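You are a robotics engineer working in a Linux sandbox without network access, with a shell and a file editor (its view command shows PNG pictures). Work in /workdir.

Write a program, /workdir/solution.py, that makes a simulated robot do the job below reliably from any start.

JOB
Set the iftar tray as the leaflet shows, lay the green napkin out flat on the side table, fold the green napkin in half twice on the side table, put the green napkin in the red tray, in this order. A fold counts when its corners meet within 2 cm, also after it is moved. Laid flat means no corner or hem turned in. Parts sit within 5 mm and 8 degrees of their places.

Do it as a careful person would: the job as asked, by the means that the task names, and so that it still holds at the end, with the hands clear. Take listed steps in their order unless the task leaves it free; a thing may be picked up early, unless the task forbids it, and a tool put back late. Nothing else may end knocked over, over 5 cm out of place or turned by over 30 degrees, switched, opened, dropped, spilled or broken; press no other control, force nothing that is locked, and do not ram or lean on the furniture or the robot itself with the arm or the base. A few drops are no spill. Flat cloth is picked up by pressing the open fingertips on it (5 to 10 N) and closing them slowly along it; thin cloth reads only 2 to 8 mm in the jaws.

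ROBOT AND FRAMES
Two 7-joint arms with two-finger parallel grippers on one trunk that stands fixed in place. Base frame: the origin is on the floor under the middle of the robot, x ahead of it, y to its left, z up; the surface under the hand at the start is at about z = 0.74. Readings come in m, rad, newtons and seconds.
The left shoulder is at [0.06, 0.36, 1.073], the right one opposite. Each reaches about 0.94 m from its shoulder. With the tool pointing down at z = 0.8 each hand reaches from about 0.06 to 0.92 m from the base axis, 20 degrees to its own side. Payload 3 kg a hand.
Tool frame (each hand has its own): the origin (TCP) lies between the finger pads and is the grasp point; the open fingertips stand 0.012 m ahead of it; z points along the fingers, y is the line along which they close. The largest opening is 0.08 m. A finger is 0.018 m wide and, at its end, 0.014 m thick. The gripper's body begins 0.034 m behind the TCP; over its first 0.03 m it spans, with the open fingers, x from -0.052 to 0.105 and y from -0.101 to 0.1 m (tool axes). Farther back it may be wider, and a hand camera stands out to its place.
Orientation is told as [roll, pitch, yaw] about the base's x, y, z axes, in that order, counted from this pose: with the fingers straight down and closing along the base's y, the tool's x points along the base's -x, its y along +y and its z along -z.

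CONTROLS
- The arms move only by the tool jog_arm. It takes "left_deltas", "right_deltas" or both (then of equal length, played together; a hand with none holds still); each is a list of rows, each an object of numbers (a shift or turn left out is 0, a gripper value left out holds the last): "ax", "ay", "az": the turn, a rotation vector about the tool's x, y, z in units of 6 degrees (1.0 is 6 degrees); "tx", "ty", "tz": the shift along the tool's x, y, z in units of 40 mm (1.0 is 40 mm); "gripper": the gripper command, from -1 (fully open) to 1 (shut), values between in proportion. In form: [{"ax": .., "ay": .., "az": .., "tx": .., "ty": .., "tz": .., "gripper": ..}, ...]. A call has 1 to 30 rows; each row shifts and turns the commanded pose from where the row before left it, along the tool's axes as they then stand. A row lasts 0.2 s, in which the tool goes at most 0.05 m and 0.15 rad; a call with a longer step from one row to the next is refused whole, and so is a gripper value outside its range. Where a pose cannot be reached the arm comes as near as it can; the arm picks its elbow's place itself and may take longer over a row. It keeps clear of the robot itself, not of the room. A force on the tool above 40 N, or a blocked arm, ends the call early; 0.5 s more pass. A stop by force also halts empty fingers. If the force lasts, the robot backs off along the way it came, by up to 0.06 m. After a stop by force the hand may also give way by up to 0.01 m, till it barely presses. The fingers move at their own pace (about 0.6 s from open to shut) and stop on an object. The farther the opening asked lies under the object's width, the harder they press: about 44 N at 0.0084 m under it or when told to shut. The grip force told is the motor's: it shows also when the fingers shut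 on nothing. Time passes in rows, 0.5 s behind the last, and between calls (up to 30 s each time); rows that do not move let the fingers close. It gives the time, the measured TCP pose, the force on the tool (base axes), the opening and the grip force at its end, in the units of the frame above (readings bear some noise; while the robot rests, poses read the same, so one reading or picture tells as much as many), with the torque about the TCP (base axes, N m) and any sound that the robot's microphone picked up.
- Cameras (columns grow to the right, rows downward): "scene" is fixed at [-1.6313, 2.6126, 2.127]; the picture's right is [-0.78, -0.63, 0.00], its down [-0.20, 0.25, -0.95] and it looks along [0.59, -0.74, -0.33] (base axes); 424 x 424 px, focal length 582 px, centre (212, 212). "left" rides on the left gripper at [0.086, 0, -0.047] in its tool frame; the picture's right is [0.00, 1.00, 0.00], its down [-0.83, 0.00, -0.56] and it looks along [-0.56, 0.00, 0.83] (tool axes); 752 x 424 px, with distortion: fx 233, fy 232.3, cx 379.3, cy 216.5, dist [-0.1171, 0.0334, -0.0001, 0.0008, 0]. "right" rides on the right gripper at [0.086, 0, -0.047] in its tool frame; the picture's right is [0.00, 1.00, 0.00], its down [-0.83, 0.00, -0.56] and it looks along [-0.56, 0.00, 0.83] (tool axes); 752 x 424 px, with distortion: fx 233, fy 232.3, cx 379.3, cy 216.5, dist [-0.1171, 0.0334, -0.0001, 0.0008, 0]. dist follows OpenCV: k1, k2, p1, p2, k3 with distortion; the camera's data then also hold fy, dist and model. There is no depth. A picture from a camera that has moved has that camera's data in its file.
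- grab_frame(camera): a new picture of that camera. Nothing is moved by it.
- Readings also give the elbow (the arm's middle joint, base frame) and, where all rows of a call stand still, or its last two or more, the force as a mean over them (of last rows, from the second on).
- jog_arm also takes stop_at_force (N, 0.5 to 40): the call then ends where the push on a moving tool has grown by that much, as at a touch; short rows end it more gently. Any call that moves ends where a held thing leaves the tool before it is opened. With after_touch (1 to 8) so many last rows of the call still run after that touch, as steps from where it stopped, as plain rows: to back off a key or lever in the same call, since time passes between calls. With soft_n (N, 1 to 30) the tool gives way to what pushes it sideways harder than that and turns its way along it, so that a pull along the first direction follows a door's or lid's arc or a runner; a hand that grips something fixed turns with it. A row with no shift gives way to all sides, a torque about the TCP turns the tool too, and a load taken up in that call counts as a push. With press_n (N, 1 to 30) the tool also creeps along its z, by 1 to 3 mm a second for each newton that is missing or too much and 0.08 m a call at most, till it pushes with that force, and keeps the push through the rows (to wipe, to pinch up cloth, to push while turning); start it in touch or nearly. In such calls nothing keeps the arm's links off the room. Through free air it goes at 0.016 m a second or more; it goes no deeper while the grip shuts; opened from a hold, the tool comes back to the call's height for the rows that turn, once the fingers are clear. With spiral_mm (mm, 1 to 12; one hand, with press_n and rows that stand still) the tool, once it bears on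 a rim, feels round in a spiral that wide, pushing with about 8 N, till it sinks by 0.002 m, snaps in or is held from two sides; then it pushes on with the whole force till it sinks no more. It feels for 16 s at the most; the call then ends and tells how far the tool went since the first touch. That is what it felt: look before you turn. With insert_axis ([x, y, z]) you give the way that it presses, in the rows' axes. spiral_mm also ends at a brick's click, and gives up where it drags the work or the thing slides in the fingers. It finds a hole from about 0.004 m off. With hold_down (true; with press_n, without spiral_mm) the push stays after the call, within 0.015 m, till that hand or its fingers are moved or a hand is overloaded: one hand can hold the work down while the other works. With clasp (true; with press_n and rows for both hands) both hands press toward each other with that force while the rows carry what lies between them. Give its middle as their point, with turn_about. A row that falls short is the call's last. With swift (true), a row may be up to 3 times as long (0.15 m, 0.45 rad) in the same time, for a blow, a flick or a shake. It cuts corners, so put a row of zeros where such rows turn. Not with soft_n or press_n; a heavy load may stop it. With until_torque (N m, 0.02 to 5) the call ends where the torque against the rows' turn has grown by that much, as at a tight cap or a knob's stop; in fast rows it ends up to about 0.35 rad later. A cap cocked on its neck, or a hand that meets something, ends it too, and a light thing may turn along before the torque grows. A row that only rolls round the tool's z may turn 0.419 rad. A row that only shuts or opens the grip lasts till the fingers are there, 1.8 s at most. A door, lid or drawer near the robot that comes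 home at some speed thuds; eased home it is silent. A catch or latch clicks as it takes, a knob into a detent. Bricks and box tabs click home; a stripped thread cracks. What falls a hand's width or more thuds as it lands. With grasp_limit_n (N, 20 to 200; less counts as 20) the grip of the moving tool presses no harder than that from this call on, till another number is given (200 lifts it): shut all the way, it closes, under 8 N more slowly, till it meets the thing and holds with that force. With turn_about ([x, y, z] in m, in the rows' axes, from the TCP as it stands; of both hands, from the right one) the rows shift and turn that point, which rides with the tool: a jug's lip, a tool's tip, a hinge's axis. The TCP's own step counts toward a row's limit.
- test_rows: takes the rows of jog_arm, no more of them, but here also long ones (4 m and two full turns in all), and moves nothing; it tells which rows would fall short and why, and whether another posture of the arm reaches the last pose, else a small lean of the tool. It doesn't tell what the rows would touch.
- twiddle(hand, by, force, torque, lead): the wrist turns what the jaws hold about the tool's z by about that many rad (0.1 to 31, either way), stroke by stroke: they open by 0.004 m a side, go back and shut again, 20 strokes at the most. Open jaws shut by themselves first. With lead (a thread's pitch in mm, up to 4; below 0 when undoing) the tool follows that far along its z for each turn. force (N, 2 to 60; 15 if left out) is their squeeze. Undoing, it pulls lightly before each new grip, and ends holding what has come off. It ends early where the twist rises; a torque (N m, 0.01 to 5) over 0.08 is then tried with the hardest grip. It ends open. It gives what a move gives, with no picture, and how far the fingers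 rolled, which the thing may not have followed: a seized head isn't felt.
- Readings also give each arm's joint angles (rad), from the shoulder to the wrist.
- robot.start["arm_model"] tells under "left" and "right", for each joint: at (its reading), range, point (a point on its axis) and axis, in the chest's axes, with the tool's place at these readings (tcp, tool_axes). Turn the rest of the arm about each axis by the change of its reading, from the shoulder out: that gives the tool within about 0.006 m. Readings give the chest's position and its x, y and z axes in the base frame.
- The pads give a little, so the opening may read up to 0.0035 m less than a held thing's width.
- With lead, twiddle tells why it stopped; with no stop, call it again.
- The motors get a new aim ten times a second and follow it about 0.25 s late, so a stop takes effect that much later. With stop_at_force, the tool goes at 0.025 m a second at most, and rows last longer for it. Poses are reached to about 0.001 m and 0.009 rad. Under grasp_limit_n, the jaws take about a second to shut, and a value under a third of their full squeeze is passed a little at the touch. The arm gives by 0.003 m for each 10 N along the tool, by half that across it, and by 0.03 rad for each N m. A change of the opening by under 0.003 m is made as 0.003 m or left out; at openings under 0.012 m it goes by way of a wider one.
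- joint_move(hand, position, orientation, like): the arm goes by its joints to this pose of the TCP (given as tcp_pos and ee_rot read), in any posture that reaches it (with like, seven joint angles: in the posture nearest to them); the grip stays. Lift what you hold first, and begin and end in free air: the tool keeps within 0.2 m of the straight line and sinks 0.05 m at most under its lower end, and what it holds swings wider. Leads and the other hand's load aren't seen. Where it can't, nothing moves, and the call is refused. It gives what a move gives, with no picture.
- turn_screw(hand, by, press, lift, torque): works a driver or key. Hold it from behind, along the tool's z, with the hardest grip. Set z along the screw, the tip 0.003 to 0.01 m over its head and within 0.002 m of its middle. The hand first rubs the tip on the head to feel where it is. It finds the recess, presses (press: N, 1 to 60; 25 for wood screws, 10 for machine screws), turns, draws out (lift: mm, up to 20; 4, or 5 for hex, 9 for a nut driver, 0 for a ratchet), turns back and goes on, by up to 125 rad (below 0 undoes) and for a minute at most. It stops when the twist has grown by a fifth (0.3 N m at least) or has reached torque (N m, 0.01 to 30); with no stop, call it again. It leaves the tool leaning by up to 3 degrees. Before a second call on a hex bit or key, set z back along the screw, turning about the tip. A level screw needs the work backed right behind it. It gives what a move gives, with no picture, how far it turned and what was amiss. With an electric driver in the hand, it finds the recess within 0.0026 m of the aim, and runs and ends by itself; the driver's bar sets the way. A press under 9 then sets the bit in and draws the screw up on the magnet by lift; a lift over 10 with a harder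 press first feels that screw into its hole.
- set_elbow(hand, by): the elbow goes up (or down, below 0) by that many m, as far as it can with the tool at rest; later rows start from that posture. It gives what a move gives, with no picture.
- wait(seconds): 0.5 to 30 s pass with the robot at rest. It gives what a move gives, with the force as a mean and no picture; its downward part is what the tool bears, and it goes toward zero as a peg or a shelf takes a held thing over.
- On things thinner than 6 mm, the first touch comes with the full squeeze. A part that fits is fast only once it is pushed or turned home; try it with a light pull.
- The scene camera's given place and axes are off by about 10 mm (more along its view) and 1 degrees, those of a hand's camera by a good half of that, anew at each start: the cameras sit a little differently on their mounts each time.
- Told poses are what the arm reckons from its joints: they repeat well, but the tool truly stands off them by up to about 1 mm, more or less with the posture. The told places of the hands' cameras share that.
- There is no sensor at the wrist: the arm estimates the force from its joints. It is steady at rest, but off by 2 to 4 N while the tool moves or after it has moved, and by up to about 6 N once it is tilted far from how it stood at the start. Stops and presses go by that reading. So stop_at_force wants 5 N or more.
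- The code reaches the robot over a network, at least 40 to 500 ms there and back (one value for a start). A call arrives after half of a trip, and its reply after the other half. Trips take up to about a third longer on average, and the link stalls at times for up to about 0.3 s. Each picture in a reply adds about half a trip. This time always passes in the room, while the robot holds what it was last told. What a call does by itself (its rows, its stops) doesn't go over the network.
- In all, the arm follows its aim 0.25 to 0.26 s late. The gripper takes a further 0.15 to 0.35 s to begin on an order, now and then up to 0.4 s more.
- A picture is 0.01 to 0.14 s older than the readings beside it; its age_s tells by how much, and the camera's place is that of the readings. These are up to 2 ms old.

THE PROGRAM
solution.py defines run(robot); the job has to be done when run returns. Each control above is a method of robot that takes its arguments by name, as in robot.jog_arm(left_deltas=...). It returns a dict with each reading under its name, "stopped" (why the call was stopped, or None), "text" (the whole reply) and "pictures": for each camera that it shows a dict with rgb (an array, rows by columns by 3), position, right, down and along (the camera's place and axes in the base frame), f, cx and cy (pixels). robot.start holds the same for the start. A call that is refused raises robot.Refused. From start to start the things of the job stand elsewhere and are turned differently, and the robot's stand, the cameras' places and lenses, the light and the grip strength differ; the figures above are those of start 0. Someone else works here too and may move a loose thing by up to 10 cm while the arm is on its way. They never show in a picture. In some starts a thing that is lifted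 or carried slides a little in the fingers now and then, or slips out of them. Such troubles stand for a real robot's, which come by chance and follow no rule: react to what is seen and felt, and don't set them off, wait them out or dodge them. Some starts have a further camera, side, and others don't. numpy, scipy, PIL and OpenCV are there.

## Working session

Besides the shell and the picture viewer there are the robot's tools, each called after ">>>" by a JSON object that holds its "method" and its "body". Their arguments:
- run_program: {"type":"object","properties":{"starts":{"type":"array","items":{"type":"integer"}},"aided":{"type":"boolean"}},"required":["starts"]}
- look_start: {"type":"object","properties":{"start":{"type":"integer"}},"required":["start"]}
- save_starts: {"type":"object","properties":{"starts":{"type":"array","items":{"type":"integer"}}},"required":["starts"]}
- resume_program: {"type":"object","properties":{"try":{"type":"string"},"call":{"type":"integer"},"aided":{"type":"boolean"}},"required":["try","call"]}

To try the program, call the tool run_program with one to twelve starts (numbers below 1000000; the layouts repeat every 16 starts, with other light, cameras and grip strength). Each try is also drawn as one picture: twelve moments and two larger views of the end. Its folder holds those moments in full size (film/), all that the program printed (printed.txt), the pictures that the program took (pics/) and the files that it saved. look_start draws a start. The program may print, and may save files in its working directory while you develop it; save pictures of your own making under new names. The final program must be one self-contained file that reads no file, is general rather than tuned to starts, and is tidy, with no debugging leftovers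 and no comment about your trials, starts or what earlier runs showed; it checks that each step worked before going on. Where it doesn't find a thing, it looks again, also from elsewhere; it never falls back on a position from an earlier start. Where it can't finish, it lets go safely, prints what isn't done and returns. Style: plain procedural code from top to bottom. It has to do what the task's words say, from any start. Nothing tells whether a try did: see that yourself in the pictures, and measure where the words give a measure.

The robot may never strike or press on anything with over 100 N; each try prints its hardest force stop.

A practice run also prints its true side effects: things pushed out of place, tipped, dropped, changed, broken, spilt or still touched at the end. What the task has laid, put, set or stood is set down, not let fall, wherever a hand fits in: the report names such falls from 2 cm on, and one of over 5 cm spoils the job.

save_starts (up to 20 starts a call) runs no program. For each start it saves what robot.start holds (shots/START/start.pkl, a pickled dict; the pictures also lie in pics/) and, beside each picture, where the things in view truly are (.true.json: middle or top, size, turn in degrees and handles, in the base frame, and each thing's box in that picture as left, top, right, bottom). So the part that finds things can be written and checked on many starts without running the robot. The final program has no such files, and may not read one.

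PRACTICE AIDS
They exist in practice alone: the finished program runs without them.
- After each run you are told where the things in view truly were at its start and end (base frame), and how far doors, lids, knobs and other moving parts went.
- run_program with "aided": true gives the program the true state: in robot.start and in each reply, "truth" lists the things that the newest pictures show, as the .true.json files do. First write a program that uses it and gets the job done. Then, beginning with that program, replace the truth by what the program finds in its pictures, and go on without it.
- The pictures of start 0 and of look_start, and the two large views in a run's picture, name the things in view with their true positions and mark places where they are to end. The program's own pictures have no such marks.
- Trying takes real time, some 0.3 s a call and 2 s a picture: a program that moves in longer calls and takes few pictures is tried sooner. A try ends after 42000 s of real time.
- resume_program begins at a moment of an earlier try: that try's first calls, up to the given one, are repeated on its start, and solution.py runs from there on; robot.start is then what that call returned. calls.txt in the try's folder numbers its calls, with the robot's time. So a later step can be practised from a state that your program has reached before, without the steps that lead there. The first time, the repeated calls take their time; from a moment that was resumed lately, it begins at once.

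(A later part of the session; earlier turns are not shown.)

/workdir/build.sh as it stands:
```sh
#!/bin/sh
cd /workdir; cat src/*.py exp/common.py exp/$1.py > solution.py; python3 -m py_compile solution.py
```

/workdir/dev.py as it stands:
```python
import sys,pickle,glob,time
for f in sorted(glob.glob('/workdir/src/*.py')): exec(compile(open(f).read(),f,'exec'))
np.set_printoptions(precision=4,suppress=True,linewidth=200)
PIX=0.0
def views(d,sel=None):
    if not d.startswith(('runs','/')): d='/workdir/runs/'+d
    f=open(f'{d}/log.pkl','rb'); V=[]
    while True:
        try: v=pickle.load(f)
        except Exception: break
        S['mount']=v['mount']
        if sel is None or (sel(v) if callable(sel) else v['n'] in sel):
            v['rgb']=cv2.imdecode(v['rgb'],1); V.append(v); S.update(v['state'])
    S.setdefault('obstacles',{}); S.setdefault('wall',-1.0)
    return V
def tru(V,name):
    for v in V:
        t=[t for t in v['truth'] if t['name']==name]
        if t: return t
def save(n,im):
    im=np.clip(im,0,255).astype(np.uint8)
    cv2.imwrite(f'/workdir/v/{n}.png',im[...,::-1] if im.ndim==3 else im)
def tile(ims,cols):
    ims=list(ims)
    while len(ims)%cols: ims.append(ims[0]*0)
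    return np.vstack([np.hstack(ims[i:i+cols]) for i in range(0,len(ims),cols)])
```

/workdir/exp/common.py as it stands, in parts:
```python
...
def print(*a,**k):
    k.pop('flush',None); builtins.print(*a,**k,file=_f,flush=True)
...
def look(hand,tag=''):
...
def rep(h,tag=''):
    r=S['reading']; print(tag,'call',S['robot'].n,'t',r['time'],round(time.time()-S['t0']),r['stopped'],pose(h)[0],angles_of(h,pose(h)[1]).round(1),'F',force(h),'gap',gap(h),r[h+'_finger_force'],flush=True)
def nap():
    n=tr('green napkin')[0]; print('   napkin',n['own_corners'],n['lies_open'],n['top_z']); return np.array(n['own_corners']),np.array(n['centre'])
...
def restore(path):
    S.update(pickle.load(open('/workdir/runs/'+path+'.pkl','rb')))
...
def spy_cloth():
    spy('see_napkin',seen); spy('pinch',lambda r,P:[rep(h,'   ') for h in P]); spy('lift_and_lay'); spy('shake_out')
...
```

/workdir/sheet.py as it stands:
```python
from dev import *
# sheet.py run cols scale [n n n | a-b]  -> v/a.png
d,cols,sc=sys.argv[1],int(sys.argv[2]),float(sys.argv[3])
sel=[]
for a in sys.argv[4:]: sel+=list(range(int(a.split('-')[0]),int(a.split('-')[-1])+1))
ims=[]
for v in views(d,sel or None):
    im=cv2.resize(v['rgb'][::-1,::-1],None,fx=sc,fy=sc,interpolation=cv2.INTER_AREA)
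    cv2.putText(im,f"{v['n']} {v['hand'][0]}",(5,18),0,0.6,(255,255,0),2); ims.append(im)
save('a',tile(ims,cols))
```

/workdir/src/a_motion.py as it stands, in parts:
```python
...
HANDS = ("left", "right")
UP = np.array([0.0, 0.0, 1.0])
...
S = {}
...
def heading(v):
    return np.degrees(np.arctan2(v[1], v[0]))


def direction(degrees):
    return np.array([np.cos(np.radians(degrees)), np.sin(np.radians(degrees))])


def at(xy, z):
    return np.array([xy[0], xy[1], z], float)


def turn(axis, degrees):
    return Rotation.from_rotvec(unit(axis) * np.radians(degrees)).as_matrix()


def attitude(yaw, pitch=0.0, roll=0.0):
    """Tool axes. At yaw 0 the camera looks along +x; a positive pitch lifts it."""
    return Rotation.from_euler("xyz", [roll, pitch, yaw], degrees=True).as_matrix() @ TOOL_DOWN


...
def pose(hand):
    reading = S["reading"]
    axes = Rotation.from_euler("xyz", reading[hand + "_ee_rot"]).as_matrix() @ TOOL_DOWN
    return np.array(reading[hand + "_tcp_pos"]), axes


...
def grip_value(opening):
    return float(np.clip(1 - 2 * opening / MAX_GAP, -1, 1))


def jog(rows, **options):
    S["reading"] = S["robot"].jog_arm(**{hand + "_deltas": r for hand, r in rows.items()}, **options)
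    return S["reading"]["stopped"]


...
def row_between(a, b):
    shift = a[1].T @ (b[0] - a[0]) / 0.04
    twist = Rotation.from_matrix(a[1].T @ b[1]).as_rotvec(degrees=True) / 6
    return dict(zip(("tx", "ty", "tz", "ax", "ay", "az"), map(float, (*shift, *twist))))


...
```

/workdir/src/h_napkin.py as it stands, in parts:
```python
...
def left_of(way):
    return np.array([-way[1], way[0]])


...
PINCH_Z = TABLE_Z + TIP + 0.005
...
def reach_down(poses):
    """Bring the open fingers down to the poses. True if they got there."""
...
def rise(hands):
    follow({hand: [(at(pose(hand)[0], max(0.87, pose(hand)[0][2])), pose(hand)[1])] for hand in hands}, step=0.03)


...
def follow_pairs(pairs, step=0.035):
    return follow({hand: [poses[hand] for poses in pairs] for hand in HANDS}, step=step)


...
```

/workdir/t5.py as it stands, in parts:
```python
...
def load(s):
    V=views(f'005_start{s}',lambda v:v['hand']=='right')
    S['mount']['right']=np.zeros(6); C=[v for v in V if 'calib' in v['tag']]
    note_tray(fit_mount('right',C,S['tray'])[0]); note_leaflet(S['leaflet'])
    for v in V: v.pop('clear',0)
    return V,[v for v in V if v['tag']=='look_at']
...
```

View /workdir/v/a.png

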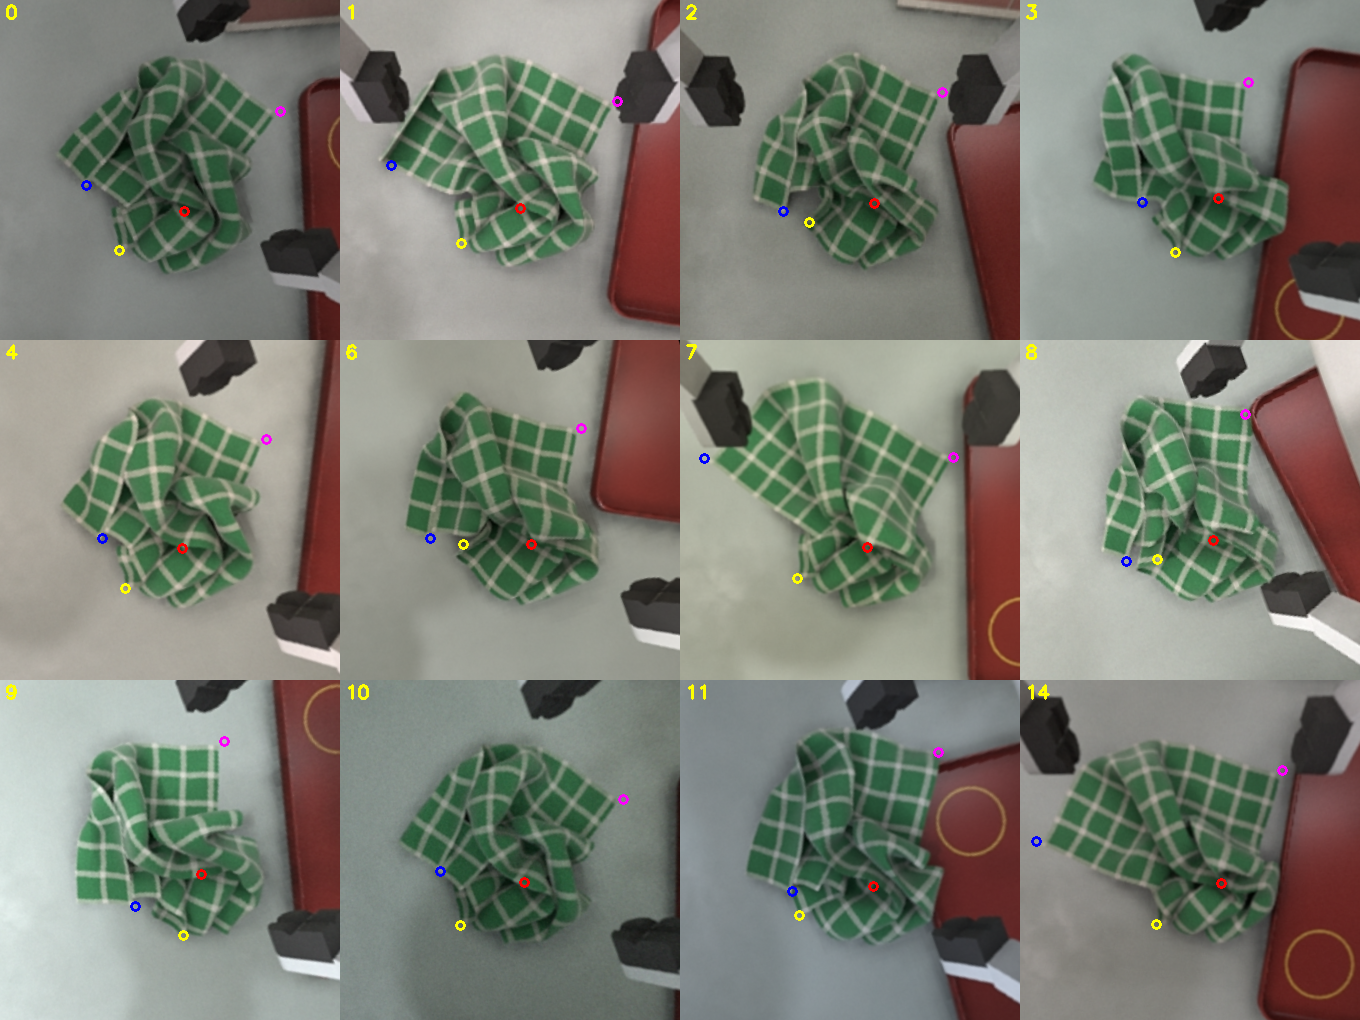

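```bash
cd /workdir && ls runs/020_start4 runs/022_start4; cut -c1-200 runs/020_start4/log.txt | head -50; python3 sheet.py 020_start4 3 0.6 0-8
```

```text
runs/020_start4:
calls.txt
film
film.png
log.pkl
log.txt
pics
printed.txt
solution.py

runs/022_start4:
calls.txt
film
film.png
log.pkl
log.txt
pics
printed.txt
solution.py
    ! 1 test_rows left hand would fall short: row 2, 3 (row 2: the arm would meet the other arm; short by 0.61 m and 0.0 rad; no clear posture reaches the last pose from here)
{'stopped': None, 'text': 'left hand would fall short: row 2, 3 (row 2: the arm would meet the other arm; short by 0.61 m and 0.0 rad; no clear posture reaches the last pose from here)', 'left hand wo
    ! 2 test_rows every row is in reach
{'stopped': None, 'text': 'every row is in reach', 'every row is in reach': '', 'truth': [{'name': 'red tray', 'centre': [0.424, -0.219, 0.748], 'size': [0.22, 0.32, 0.016], 'yaw': -97.0, 'tilt': 0, '
   napkin [[0.341, 0.256, 0.741], [0.341, -0.036, 0.751], [0.633, -0.037, 0.741], [0.624, 0.233, 0.741]] 0.92 0.765
pinch call 7 t 196.1: {..} -> True
    call 7 t 196.1 86 None [0.4011 0.238  0.7746] [-90.2  -0.3  -0.1] F [ 0.3 -0.9  0. ] gap 0.0022 12.5
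    call 7 t 196.1 86 None [ 0.4008 -0.0178  0.7736] [90.1  0.1  0.3] F [-1.3 -0.4 -2.1] gap 0.0022 12.8
  [pic 0 right call 9 t 198.9 ]
  [pic 1 right call 11 t 202.6 ]
   napkin [[0.413, 0.256, 0.741], [0.394, -0.03, 0.741], [0.558, -0.043, 0.742], [0.565, 0.246, 0.748]] 0.62 0.798
  [pic 2 right call 13 t 204.6 ]
   napkin [[0.423, 0.243, 0.741], [0.381, -0.013, 0.747], [0.556, -0.048, 0.742], [0.564, 0.242, 0.748]] 0.62 0.76
  [pic 3 right call 15 t 208.5 ]
   napkin [[0.374, 0.241, 0.74], [0.334, -0.014, 0.741], [0.534, -0.038, 0.742], [0.518, 0.253, 0.748]] 0.66 0.759
 call 15 t 208.5 211 None [ 0.3909 -0.0174  0.7544] [89.9  0.   0.1] F [ 2.5 -0.7  1.9] gap 0.0548 0.0
  [pic 4 right call 17 t 210.6 ]
AFTER 0.06 0.015
   napkin [[0.375, 0.243, 0.741], [0.334, -0.014, 0.741], [0.534, -0.037, 0.742], [0.518, 0.253, 0.748]] 0.66 0.763
pinch call 22 t 227.5: {..} -> False
    call 22 t 227.5 336 None [0.4337 0.2312 0.7747] [-99.1   0.    0. ] F [-1.   0.2  0.7] gap 0.0 0.1
    call 22 t 227.5 336 None [ 0.3944 -0.022   0.774 ] [81.2  0.2  0.4] F [-0.7  1.4  0.1] gap 0.0018 16.3
  [pic 5 right call 24 t 230.4 ]
  [pic 6 right call 26 t 234.2 ]
   napkin [[0.443, -0.008, 0.743], [0.446, -0.043, 0.753], [0.583, -0.107, 0.741], [0.514, 0.14, 0.748]] 0.36 0.794
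  [pic 7 right call 28 t 236.4 ]
   napkin [[0.441, -0.015, 0.74], [0.459, -0.055, 0.742], [0.578, -0.11, 0.741], [0.514, 0.14, 0.748]] 0.36 0.773
    ! 29 jog_arm stopped in row 5 (left hand): the force on the tool passed its limit at 40 N (the readings are from after the stop); the commanded pose is now the measured one
  [pic 8 right call 30 t 238.6 ]
   napkin [[0.452, -0.015, 0.74], [0.471, -0.056, 0.744], [0.575, -0.106, 0.741], [0.514, 0.139, 0.748]] 0.35 0.772
 call 30 t 238.6 420 stopped in row 5 (left hand): the force on the tool passed its limit at 40 N (the readings are from after the stop); the commanded pose is now the measured one [ 0.4199 -0.0179  0
  [pic 9 right call 32 t 240.7 ]
AFTER 0.06 0.0
   napkin [[0.451, -0.016, 0.741], [0.468, -0.057, 0.746], [0.575, -0.106, 0.741], [0.514, 0.139, 0.748]] 0.35 0.772
    ! 35 jog_arm stopped in row 5 (right hand): the force on the tool passed its limit at 40 N (the readings are from after the stop); the commanded pose is now the measured one
pinch call 35 t 248.1: {..} -> False
    call 35 t 248.1 446 stopped in row 5 (right hand): the force on the tool passed its limit at 40 N (the readings are from after the stop); the commanded pose is now the measured one [0.4529 0.0985 
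    call 35 t 248.1 446 stopped in row 5 (right hand): the force on the tool passed its limit at 40 N (the readings are from after the stop); the commanded pose is now the measured one [ 0.5496 -0.136
  [pic 10 right call 37 t 251.1 ]
  [pic 11 right call 39 t 255.5 ]
   napkin [[0.451, -0.016, 0.741], [0.468, -0.057, 0.746], [0.575, -0.106, 0.741], [0.514, 0.139, 0.748]] 0.35 0.772
  [pic 12 right call 41 t 258.1 ]
   napkin [[0.451, -0.016, 0.74], [0.468, -0.056, 0.745], [0.575, -0.106, 0.741], [0.514, 0.139, 0.748]] 0.36 0.772
  [pic 13 right call 43 t 262.4 ]
   napkin [[0.429, -0.016, 0.74], [0.444, -0.057, 0.743], [0.554, -0.11, 0.741], [0.515, 0.141, 0.748]] 0.36 0.773
 call 43 t 262.4 504 None [ 0.3746 -0.0175  0.755 ] [89.9  0.1 -0.4] F [1.6 1.6 1.9] gap 0.055 0.4
  [pic 14 right call 45 t 264.6 ]
AFTER 0.045 0.008
  [pic 15 left call 48 t 270.7 see_napkin]
see_napkin call 48 t 270.7: [0.48   0.1097] -> {..}
```

View /workdir/v/a.png

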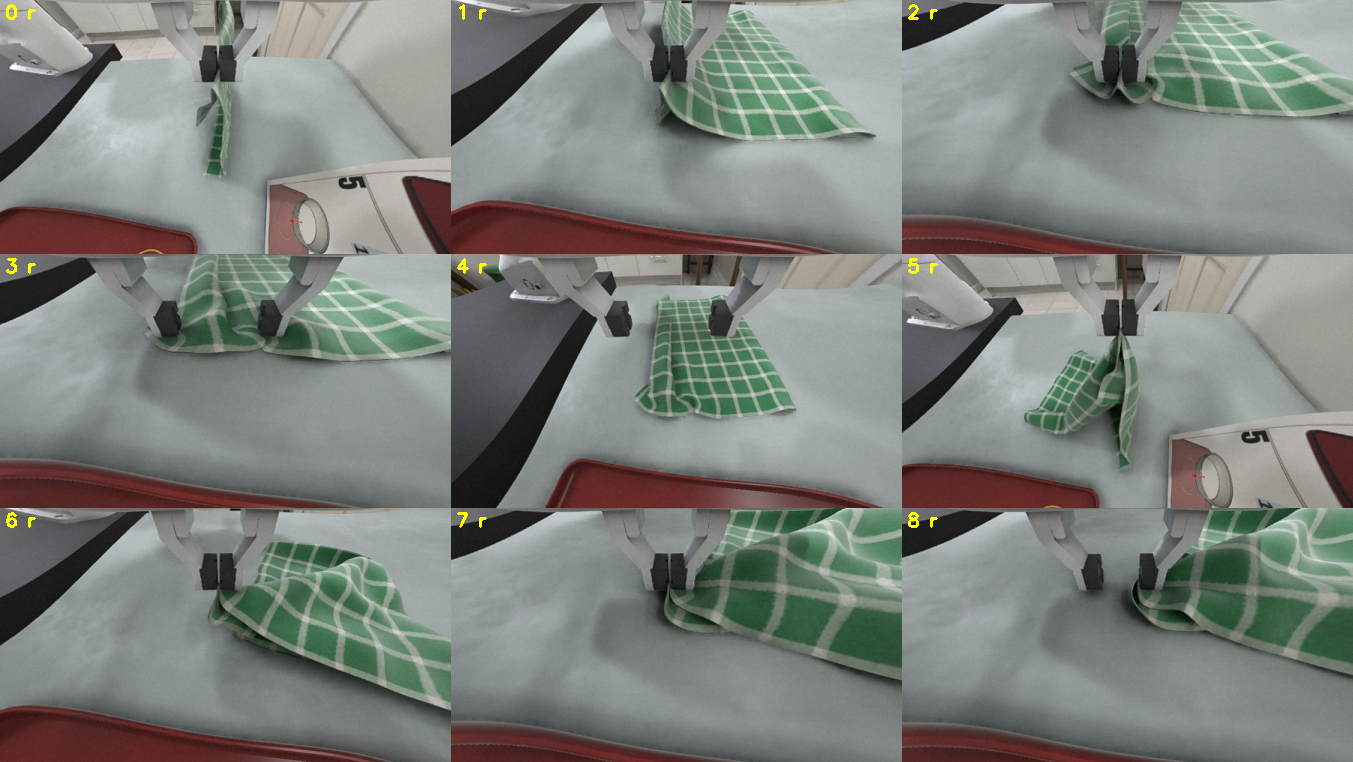

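```bash
cd /workdir && ls -d runs/00[2346]*; for d in runs/004* runs/003*; do echo $d; grep -c pic $d/log.txt; done; cut -c1-170 runs/004_start*/log.txt | grep -v '^   *\[pic' | head -30; python3 - <<'E'
import pickle,numpy as np
d=pickle.load(open('/workdir/shots/0/start.pkl','rb'))
print(d['arm_model']['right'])
E
python3 -c "import mujoco" ; python3 -c "import numba"; which gcc g++ cc; nproc
```

```text
runs/002_start0
runs/003_start1
runs/003_start6
runs/003_start8
runs/003_start9
runs/004_start10
runs/004_start15
runs/006_start0
runs/006_start1
runs/006_start11
runs/006_start2
runs/006_start4
runs/006_start6
runs/006_start7
runs/006_start9
runs/004_start10
0
runs/004_start15
0
runs/003_start1
runs/003_start6
runs/003_start8
runs/003_start9
   napkin [[0.468, 0.23, 0.741], [0.425, 0.294, 0.745], [0.479, 0.314, 0.747], [0.551, 0.131, 0.741]] 0.32 0.786 {'centre': [0.501, 0.245, 0.754]}
above t 5.3 11 None [0.5405 0.1531 0.8104] [23.9 -0.3  0.1] F [-0.3 -0.4 -1.2] gap 0.04 0.0
down t 6.8 17 None [0.5415 0.1546 0.7549] [23.3  0.3 -0.3] F [-1.1 -1.   2.1] gap 0.04 0.0
press t 8.3 24 None [0.5413 0.1544 0.7532] [23.3  0.2 -0.2] F [-0.8 -0.3  5. ] gap 0.04 0.6
closed t 11.4 45 None [0.5415 0.1538 0.7533] [23.2  0.2 -0.4] F [-2.1  0.2  7.2] gap 0.0019 40.6
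 t 12.7 58 None [0.5406 0.1545 0.7968] [23.2  0.3 -0.2] F [-0.9  1.4 -1.9] gap 0.0019 40.3
   napkin [[0.468, 0.229, 0.741], [0.426, 0.294, 0.746], [0.485, 0.313, 0.747], [0.544, 0.146, 0.778]] 0.33 0.796 {'centre': [0.5, 0.24, 0.756]}
 t 15.6 82 None [0.4994 0.2943 1.2203] [23.2  0.3 -0.3] F [-0.8 -1.7 -2. ] gap 0.0019 40.1
   napkin [[0.415, 0.312, 0.961], [0.49, 0.335, 0.826], [0.586, 0.27, 0.957], [0.502, 0.288, 1.2]] 0.12 1.219 {'centre': [0.508, 0.302, 1.022]}
   napkin [[0.436, 0.325, 0.959], [0.49, 0.335, 0.826], [0.574, 0.24, 0.96], [0.503, 0.287, 1.2]] 0.13 1.219 {'centre': [0.509, 0.3, 1.022]}
   napkin [[0.535, 0.353, 0.96], [0.537, 0.3, 0.825], [0.438, 0.231, 0.962], [0.491, 0.293, 1.203]] 0.13 1.219 {'centre': [0.505, 0.287, 1.023]}
 t 31.3 166 None [0.2997 0.3463 0.769 ] [-20.1   0.1   0. ] F [-0.9 -1.7  0.5] gap 0.0019 40.0
   napkin [[0.426, 0.37, 0.741], [0.642, 0.415, 0.75], [0.524, 0.277, 0.743], [0.296, 0.338, 0.75]] 0.41 0.782 {'centre': [0.462, 0.361, 0.751]}
   napkin [[0.426, 0.37, 0.741], [0.642, 0.415, 0.75], [0.524, 0.278, 0.743], [0.294, 0.33, 0.741]] 0.41 0.782 {'centre': [0.462, 0.362, 0.75]}
 t 36.7 184 None [0.5001 0.3458 0.9507] [ 0.2 29.8  0.2] F [-1.3 -0.7 -0.5] gap 0.08 0.0
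   napkin [[0.462, 0.11, 0.74], [0.419, 0.164, 0.749], [0.537, 0.28, 0.741], [0.601, 0.047, 0.743]] 0.39 0.787 {'centre': [0.504, 0.138, 0.754]}
above t 5.5 11 None [0.5828 0.064  0.8107] [46.9  0.  -0.1] F [-1.1  0.1  0.1] gap 0.04 0.0
down t 6.9 17 None [0.5823 0.0636 0.7549] [46.5  0.  -0.4] F [-0.5 -0.8  1.1] gap 0.04 0.1
press t 8.3 25 None [0.5828 0.0635 0.7536] [46.6  0.  -0.1] F [-1.2  2.2  7.9] gap 0.04 0.1
closed t 19.4 97 None [0.583  0.0635 0.7536] [46.8  0.1 -0.1] F [0.  1.5 7.2] gap 0.0019 40.3
 t 20.6 107 None [0.5818 0.0642 0.797 ] [46.8  0.2 -0. ] F [0.1 2.  0. ] gap 0.0019 40.5
   napkin [[0.462, 0.11, 0.74], [0.419, 0.164, 0.749], [0.537, 0.292, 0.741], [0.59, 0.062, 0.776]] 0.41 0.795 {'centre': [0.509, 0.131, 0.755]}
 t 23.5 123 None [0.5005 0.187  1.2201] [46.8  0.2 -0. ] F [ 0.9 -0.2 -1.2] gap 0.0019 41.2
   napkin [[0.52, 0.164, 0.961], [0.467, 0.228, 0.824], [0.508, 0.164, 0.955], [0.508, 0.185, 1.199]] 0.16 1.219 {'centre': [0.501, 0.194, 1.023]}
   napkin [[0.523, 0.168, 0.962], [0.475, 0.228, 0.823], [0.505, 0.166, 0.955], [0.508, 0.185, 1.199]] 0.16 1.219 {'centre': [0.504, 0.194, 1.023]}
   napkin [[0.479, 0.165, 0.962], [0.55, 0.205, 0.825], [0.484, 0.194, 0.955], [0.497, 0.181, 1.199]] 0.15 1.219 {'centre': [0.508, 0.183, 1.024]}
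 t 36.8 184 None [0.3004 0.2388 0.769 ] [-20.3   0.    0.1] F [-0.5  0.3  0.6] gap 0.0019 40.9
   napkin [[0.446, 0.201, 0.741], [0.6, 0.359, 0.743], [0.51, 0.234, 0.741], [0.301, 0.231, 0.748]] 0.45 0.774 {'centre': [0.453, 0.242, 0.75]}
   napkin [[0.446, 0.201, 0.741], [0.6, 0.359, 0.743], [0.51, 0.234, 0.741], [0.277, 0.219, 0.741]] 0.48 0.774 {'centre': [0.453, 0.242, 0.749]}
 t 45.4 210 None [0.5004 0.2395 0.9494] [ 0.  30.1  0.1] F [ 0.6 -1.4  2.1] gap 0.0799 0.1
{'at': [0.10123, -0.3536, 0.09442, 2.58448, 0.0377, 0.90809, 0.16546], 'range': [[-2.86234, 2.86234], [-1.72788, 1.72788], [-2.86234, 2.86234], [0.10472, 3.03687], [-2.86234, 2.86234], [-0.57596, 3.12414], [-3.64774, 2.07694]], 'point': [[0.06, -0.36, 0.0], [0.06, -0.36, 0.0], [-0.0489, -0.3711, 0.2964], [0.027, -0.3555, 0.3249], [0.3754, -0.2942, 0.1542], [0.3754, -0.2942, 0.1542], [0.4624, -0.2799, 0.0473]], 'axis': [[0.0, 0.0, 1.0], [-0.1011, 0.9949, 0.0], [-0.3446, -0.035, 0.9381], [-0.1887, 0.9815, -0.0327], [0.7786, 0.1293, -0.614], [-0.166, 0.9861, -0.0029], [0.0021, -0.0026, -1.0]], 'slides': [False, False, False, False, False, False, False], 'tcp': [0.4626, -0.2802, -0.0527], 'tool_axes': [[-1.0, -0.0013, -0.0021], [-0.0013, 1.0, -0.0026], [0.0021, -0.0026, -1.0]]}
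2grep: runs/003_start1/log.txt: No such file or directory
grep: runs/003_start6/log.txt: No such file or directory
grep: runs/003_start8/log.txt: No such file or directory
grep: runs/003_start9/log.txt: No such file or directory
Traceback (most recent call last):
  File "<string>", line 1, in <module>
    import numba
ModuleNotFoundError: No module named 'numba'
which: no gcc in (/usr/local/sbin:/usr/local/bin:/usr/sbin:/usr/bin:/sbin:/bin)
which: no g++ in (/usr/local/sbin:/usr/local/bin:/usr/sbin:/usr/bin:/sbin:/bin)
which: no cc in (/usr/local/sbin:/usr/local/bin:/usr/sbin:/usr/bin:/sbin:/bin)
```

```bash
cd /workdir && python3 -c "import mujoco; print(mujoco.__version__)"; free -g | head -2; ls runs/004_start10/pics runs/004_start15/pics | grep png | tr '\n' ' '; python3 - <<'E'
import cv2,glob,numpy as np
ims=[]
for s in (10,15):
    for f in sorted(glob.glob(f'/workdir/runs/004_start{s}/pics/*.png')):
        im=cv2.resize(cv2.imread(f)[::-1,::-1],(376,212),interpolation=cv2.INTER_AREA); cv2.putText(im,f.split('/')[-1][:-4],(5,18),0,0.6,(0,255,255),2); ims.append(im)
while len(ims)%4: ims.append(ims[0]*0)
cv2.imwrite('/workdir/v/a.png',np.vstack([np.hstack(ims[i:i+4]) for i in range(0,len(ims),4)])[:1060])
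E
```

```text
3.10.0
               total        used        free      shared  buff/cache   available
Mem:               3           0           3           0           0           3
000_left.png 000_right.png 000_scene.png 004_left.png 009_left.png 011_left.png 013_right.png 014_left.png 017_right.png 019_right.png 022_right.png 027_left.png 000_left.png 000_right.png 000_scene.png 004_left.png 009_left.png 011_left.png 013_right.png 014_left.png 017_right.png 019_right.png 022_right.png 027_left.png 
```

View /workdir/v/a.png

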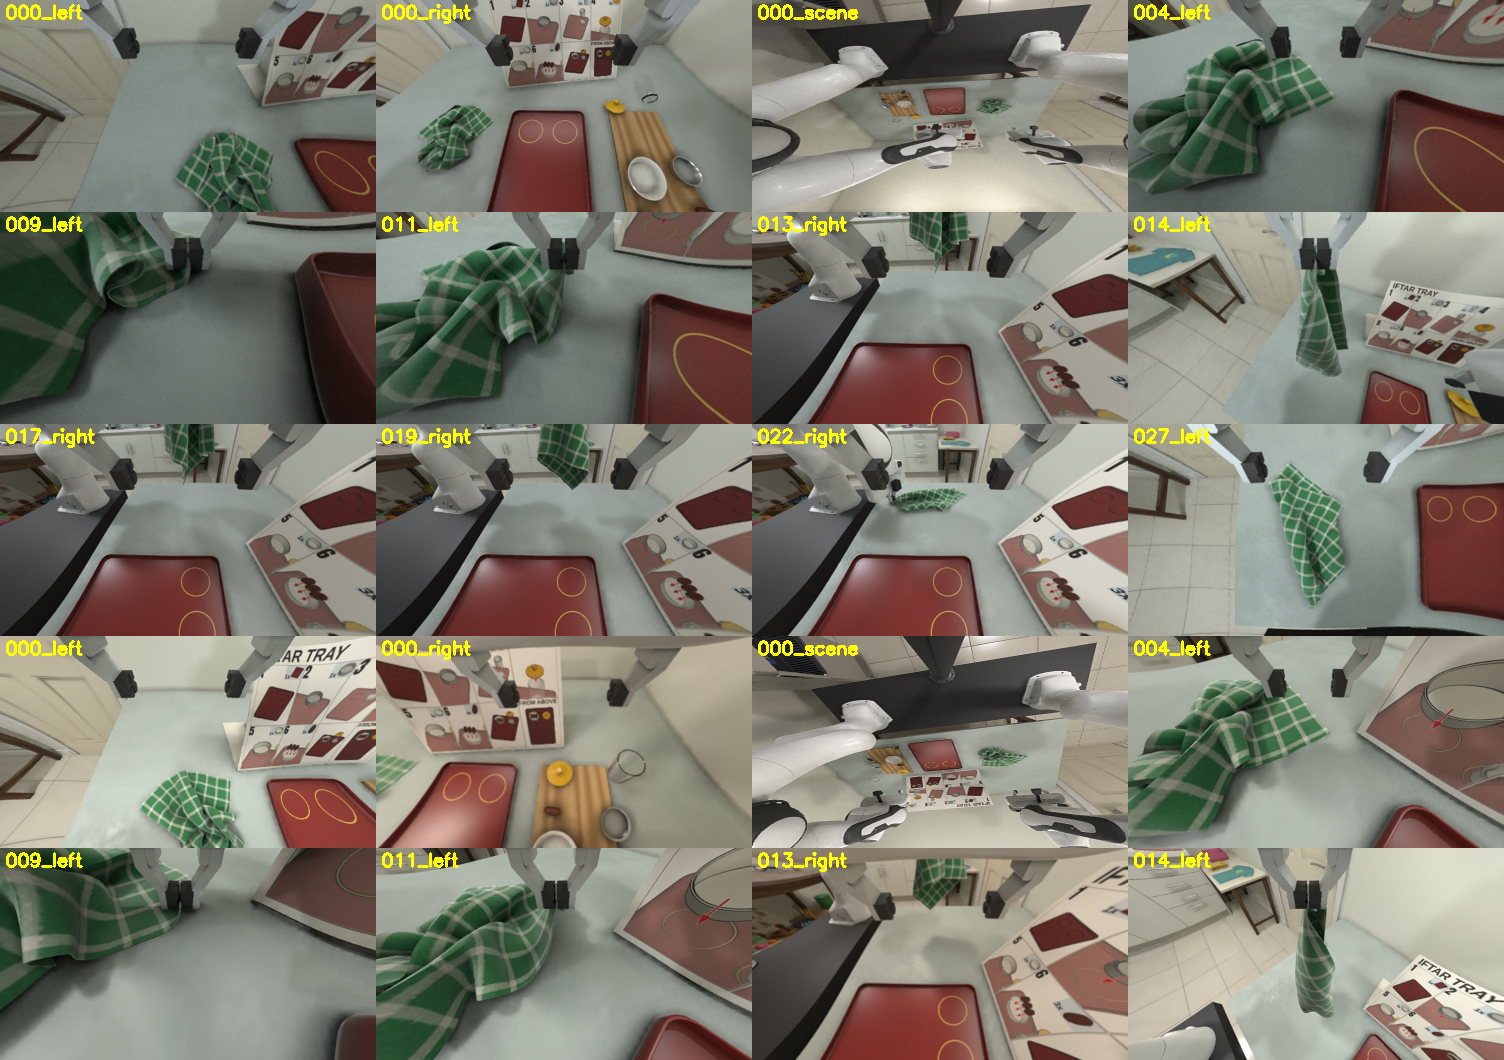

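```bash
cd /workdir
cat > exp/e8.py <<'E'
def diag(P,ang):
    return {h:(p,turn(UP,s*ang)@A) for (h,(p,A)),s in zip(P.items(),(-1,1))}
def pair2(m,yaw,span,z): return {h:(at(m+s*direction(yaw)*span/2,z),attitude(yaw-90-90*s)) for h,s in zip(HANDS,(1,-1))}
def shift_row(h,d):
    return row_between(pose(h),(pose(h)[0]+d,pose(h)[1]))
def main(robot):
    restore('019_start4/flat'); spy_cloth(); spot=S['spot']
    for ang,a,b,slack in ((-45,0.034,0.034,0.012),):
        C=nap()[0]; m=(C[0,:2]+C[1,:2])/2; yaw=heading(C[0]-C[1]); way=left_of(direction(yaw)); m=m-b*way
        L=np.linalg.norm(C[0]-C[1]); span=L-a*2
        reach_down(diag(pair2(m,yaw,span,PINCH_Z),ang))
        closing=[{"gripper":grip_value(o)} for o in (0.033,0.026,0.019,0.012,0.0)]
        jog({h:[{}]*4+[shift_row(h,at(-s*direction(yaw)*slack/2,0))]*2+closing+[{}]*2 for h,s in zip(HANDS,(1,-1))},press_n=7,grasp_limit_n=200)
        rep('left'); rep('right'); look('left'); look('right')
        span-=2*slack
        e=spot+[-0.12,0]; way=np.array([-1.,0])
        P=lambda b,z,s=0:diag(pair2(e-way*b,90,span-s,0.752+z),ang)
        follow_pairs([diag(pair2(m,yaw,span,0.78),ang)],0.008); rep('left'); rep('right')
        follow_pairs([P(0.1,0.2),P(0.28,0.32)]); look('left'); look('right'); rep('left'); rep('right'); nap()
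        follow_pairs([P(0.24,0.24),P(0.12,0.1),P(0.02,0.025)],0.025); nap()
        follow_pairs([P(0.0,0.006)],0.012); look('left'); look('right'); nap()
        jog({h:[{'gripper':grip_value(w)} for w in (0.02,0.045)] for h in HANDS}); nap(); rep('right')
        rise(HANDS); look('left'); look('right'); print('AFTER',a)
    nap()
E
./build.sh e8
```

```text
(no output)
```

>>> {"method": "resume_program", "body": {"try": "019_start4", "call": 61, "aided": true}}

```text
start 4: the program ran to its end; ended at 219 s after 18 calls; force stops 0; side effects: none; picture: runs/024_start4/film.png
truly, at the start (base frame, m): red tray middle [0.424, -0.219, 0.748], turned -97.0 degrees; steel coaster middle [0.376, -0.582, 0.758], turned 56.0 degrees; tea glass middle [0.663, -0.561, 0.767], turned -85.0 degrees; glass cover middle [0.543, -0.46, 0.766], turned -90.0 degrees; date bowl middle [0.398, -0.469, 0.762], turned -90.0 degrees; date middle [0.294, -0.461, 0.759], turned -115.0 degrees; date middle [0.449, -0.606, 0.749], turned 149.0 degrees; date middle [0.479, -0.473, 0.759], turned 92.0 degrees; green napkin middle [0.398, 0.035, 0.757], its own corners [[0.36, 0.022, 0.741], [0.319, 0.079, 0.743], [0.37, 0.103, 0.759], [0.468, -0.062, 0.741]], 31% lying open; side table top [0.625, -0.265, 0.74], turned -90.0 degrees; red tray top [0.369, -0.213, 0.744], turned -97.0 degrees; wooden board middle [0.433, -0.504, 0.745], turned -90.0 degrees; iftar tray leaflet middle [0.768, -0.273, 0.873], turned -100.0 degrees
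truly, at the end (base frame, m): red tray middle [0.424, -0.219, 0.748], turned -97.0 degrees; steel coaster middle [0.376, -0.582, 0.758], turned 56.0 degrees; tea glass middle [0.663, -0.561, 0.767], turned -85.0 degrees; glass cover middle [0.543, -0.46, 0.766], turned -90.0 degrees; date bowl middle [0.398, -0.469, 0.762], turned -90.0 degrees; date middle [0.294, -0.461, 0.759], turned -115.0 degrees; green napkin middle [0.517, 0.182, 0.749], its own corners [[0.332, 0.222, 0.765], [0.59, 0.19, 0.755], [0.542, 0.185, 0.741], [0.578, 0.241, 0.751]], 36% lying open; side table top [0.625, -0.265, 0.74], turned -90.0 degrees; red tray top [0.369, -0.213, 0.744], turned -97.0 degrees
```

```bash
cd /workdir && grep -v '\[pic' runs/024_start4/log.txt | cut -c1-170; python3 sheet.py 024_start4 2 0.8
```

```text
   napkin [[0.341, 0.256, 0.741], [0.341, -0.036, 0.751], [0.633, -0.037, 0.741], [0.624, 0.233, 0.741]] 0.92 0.765
 call 4 t 200.6 118 None [0.3754 0.2096 0.7534] [-45.1  -0.3  -0.3] F [-4.4  4.2 35. ] gap 0.0018 32.6
 call 4 t 200.6 118 None [0.3749 0.0104 0.7537] [45.1 -0.1 -0.1] F [0.9 0.2 5.1] gap 0.0009 0.3
 call 7 t 203.2 144 None [0.3745 0.211  0.7781] [-45.1   0.    0. ] F [ 1.3  0.7 -1.9] gap 0.0018 31.8
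 call 7 t 203.2 144 None [0.3745 0.0086 0.7766] [45.1  0.2  0.4] F [-0.6  0.5 -1.2] gap 0.0009 0.1
 call 10 t 206.6 174 None [0.641  0.2091 1.0724] [-45.2   0.    0. ] F [ 0.3  1.  -0.2] gap 0.0018 32.3
 call 10 t 206.6 174 None [0.6395 0.0097 1.0723] [44.8  0.1 -0.2] F [ 0.6  2.1 -1.7] gap 0.0009 0.1
   napkin [[0.614, 0.211, 1.082], [0.689, 0.186, 0.816], [0.588, 0.173, 0.741], [0.652, 0.239, 0.824]] 0.12 1.082
   napkin [[0.364, 0.223, 0.792], [0.606, 0.189, 0.756], [0.557, 0.183, 0.741], [0.593, 0.241, 0.751]] 0.35 0.792
   napkin [[0.341, 0.219, 0.774], [0.59, 0.19, 0.755], [0.542, 0.185, 0.741], [0.578, 0.241, 0.751]] 0.36 0.774
   napkin [[0.332, 0.222, 0.765], [0.59, 0.19, 0.755], [0.542, 0.185, 0.741], [0.578, 0.241, 0.751]] 0.36 0.768
 call 15 t 215.9 216 None [0.3603 0.0098 0.7584] [45.1  0.   0. ] F [ 0.2  0.5 -1.9] gap 0.0449 0.0
AFTER 0.034
   napkin [[0.332, 0.222, 0.765], [0.59, 0.19, 0.755], [0.542, 0.185, 0.741], [0.578, 0.241, 0.751]] 0.36 0.768
```

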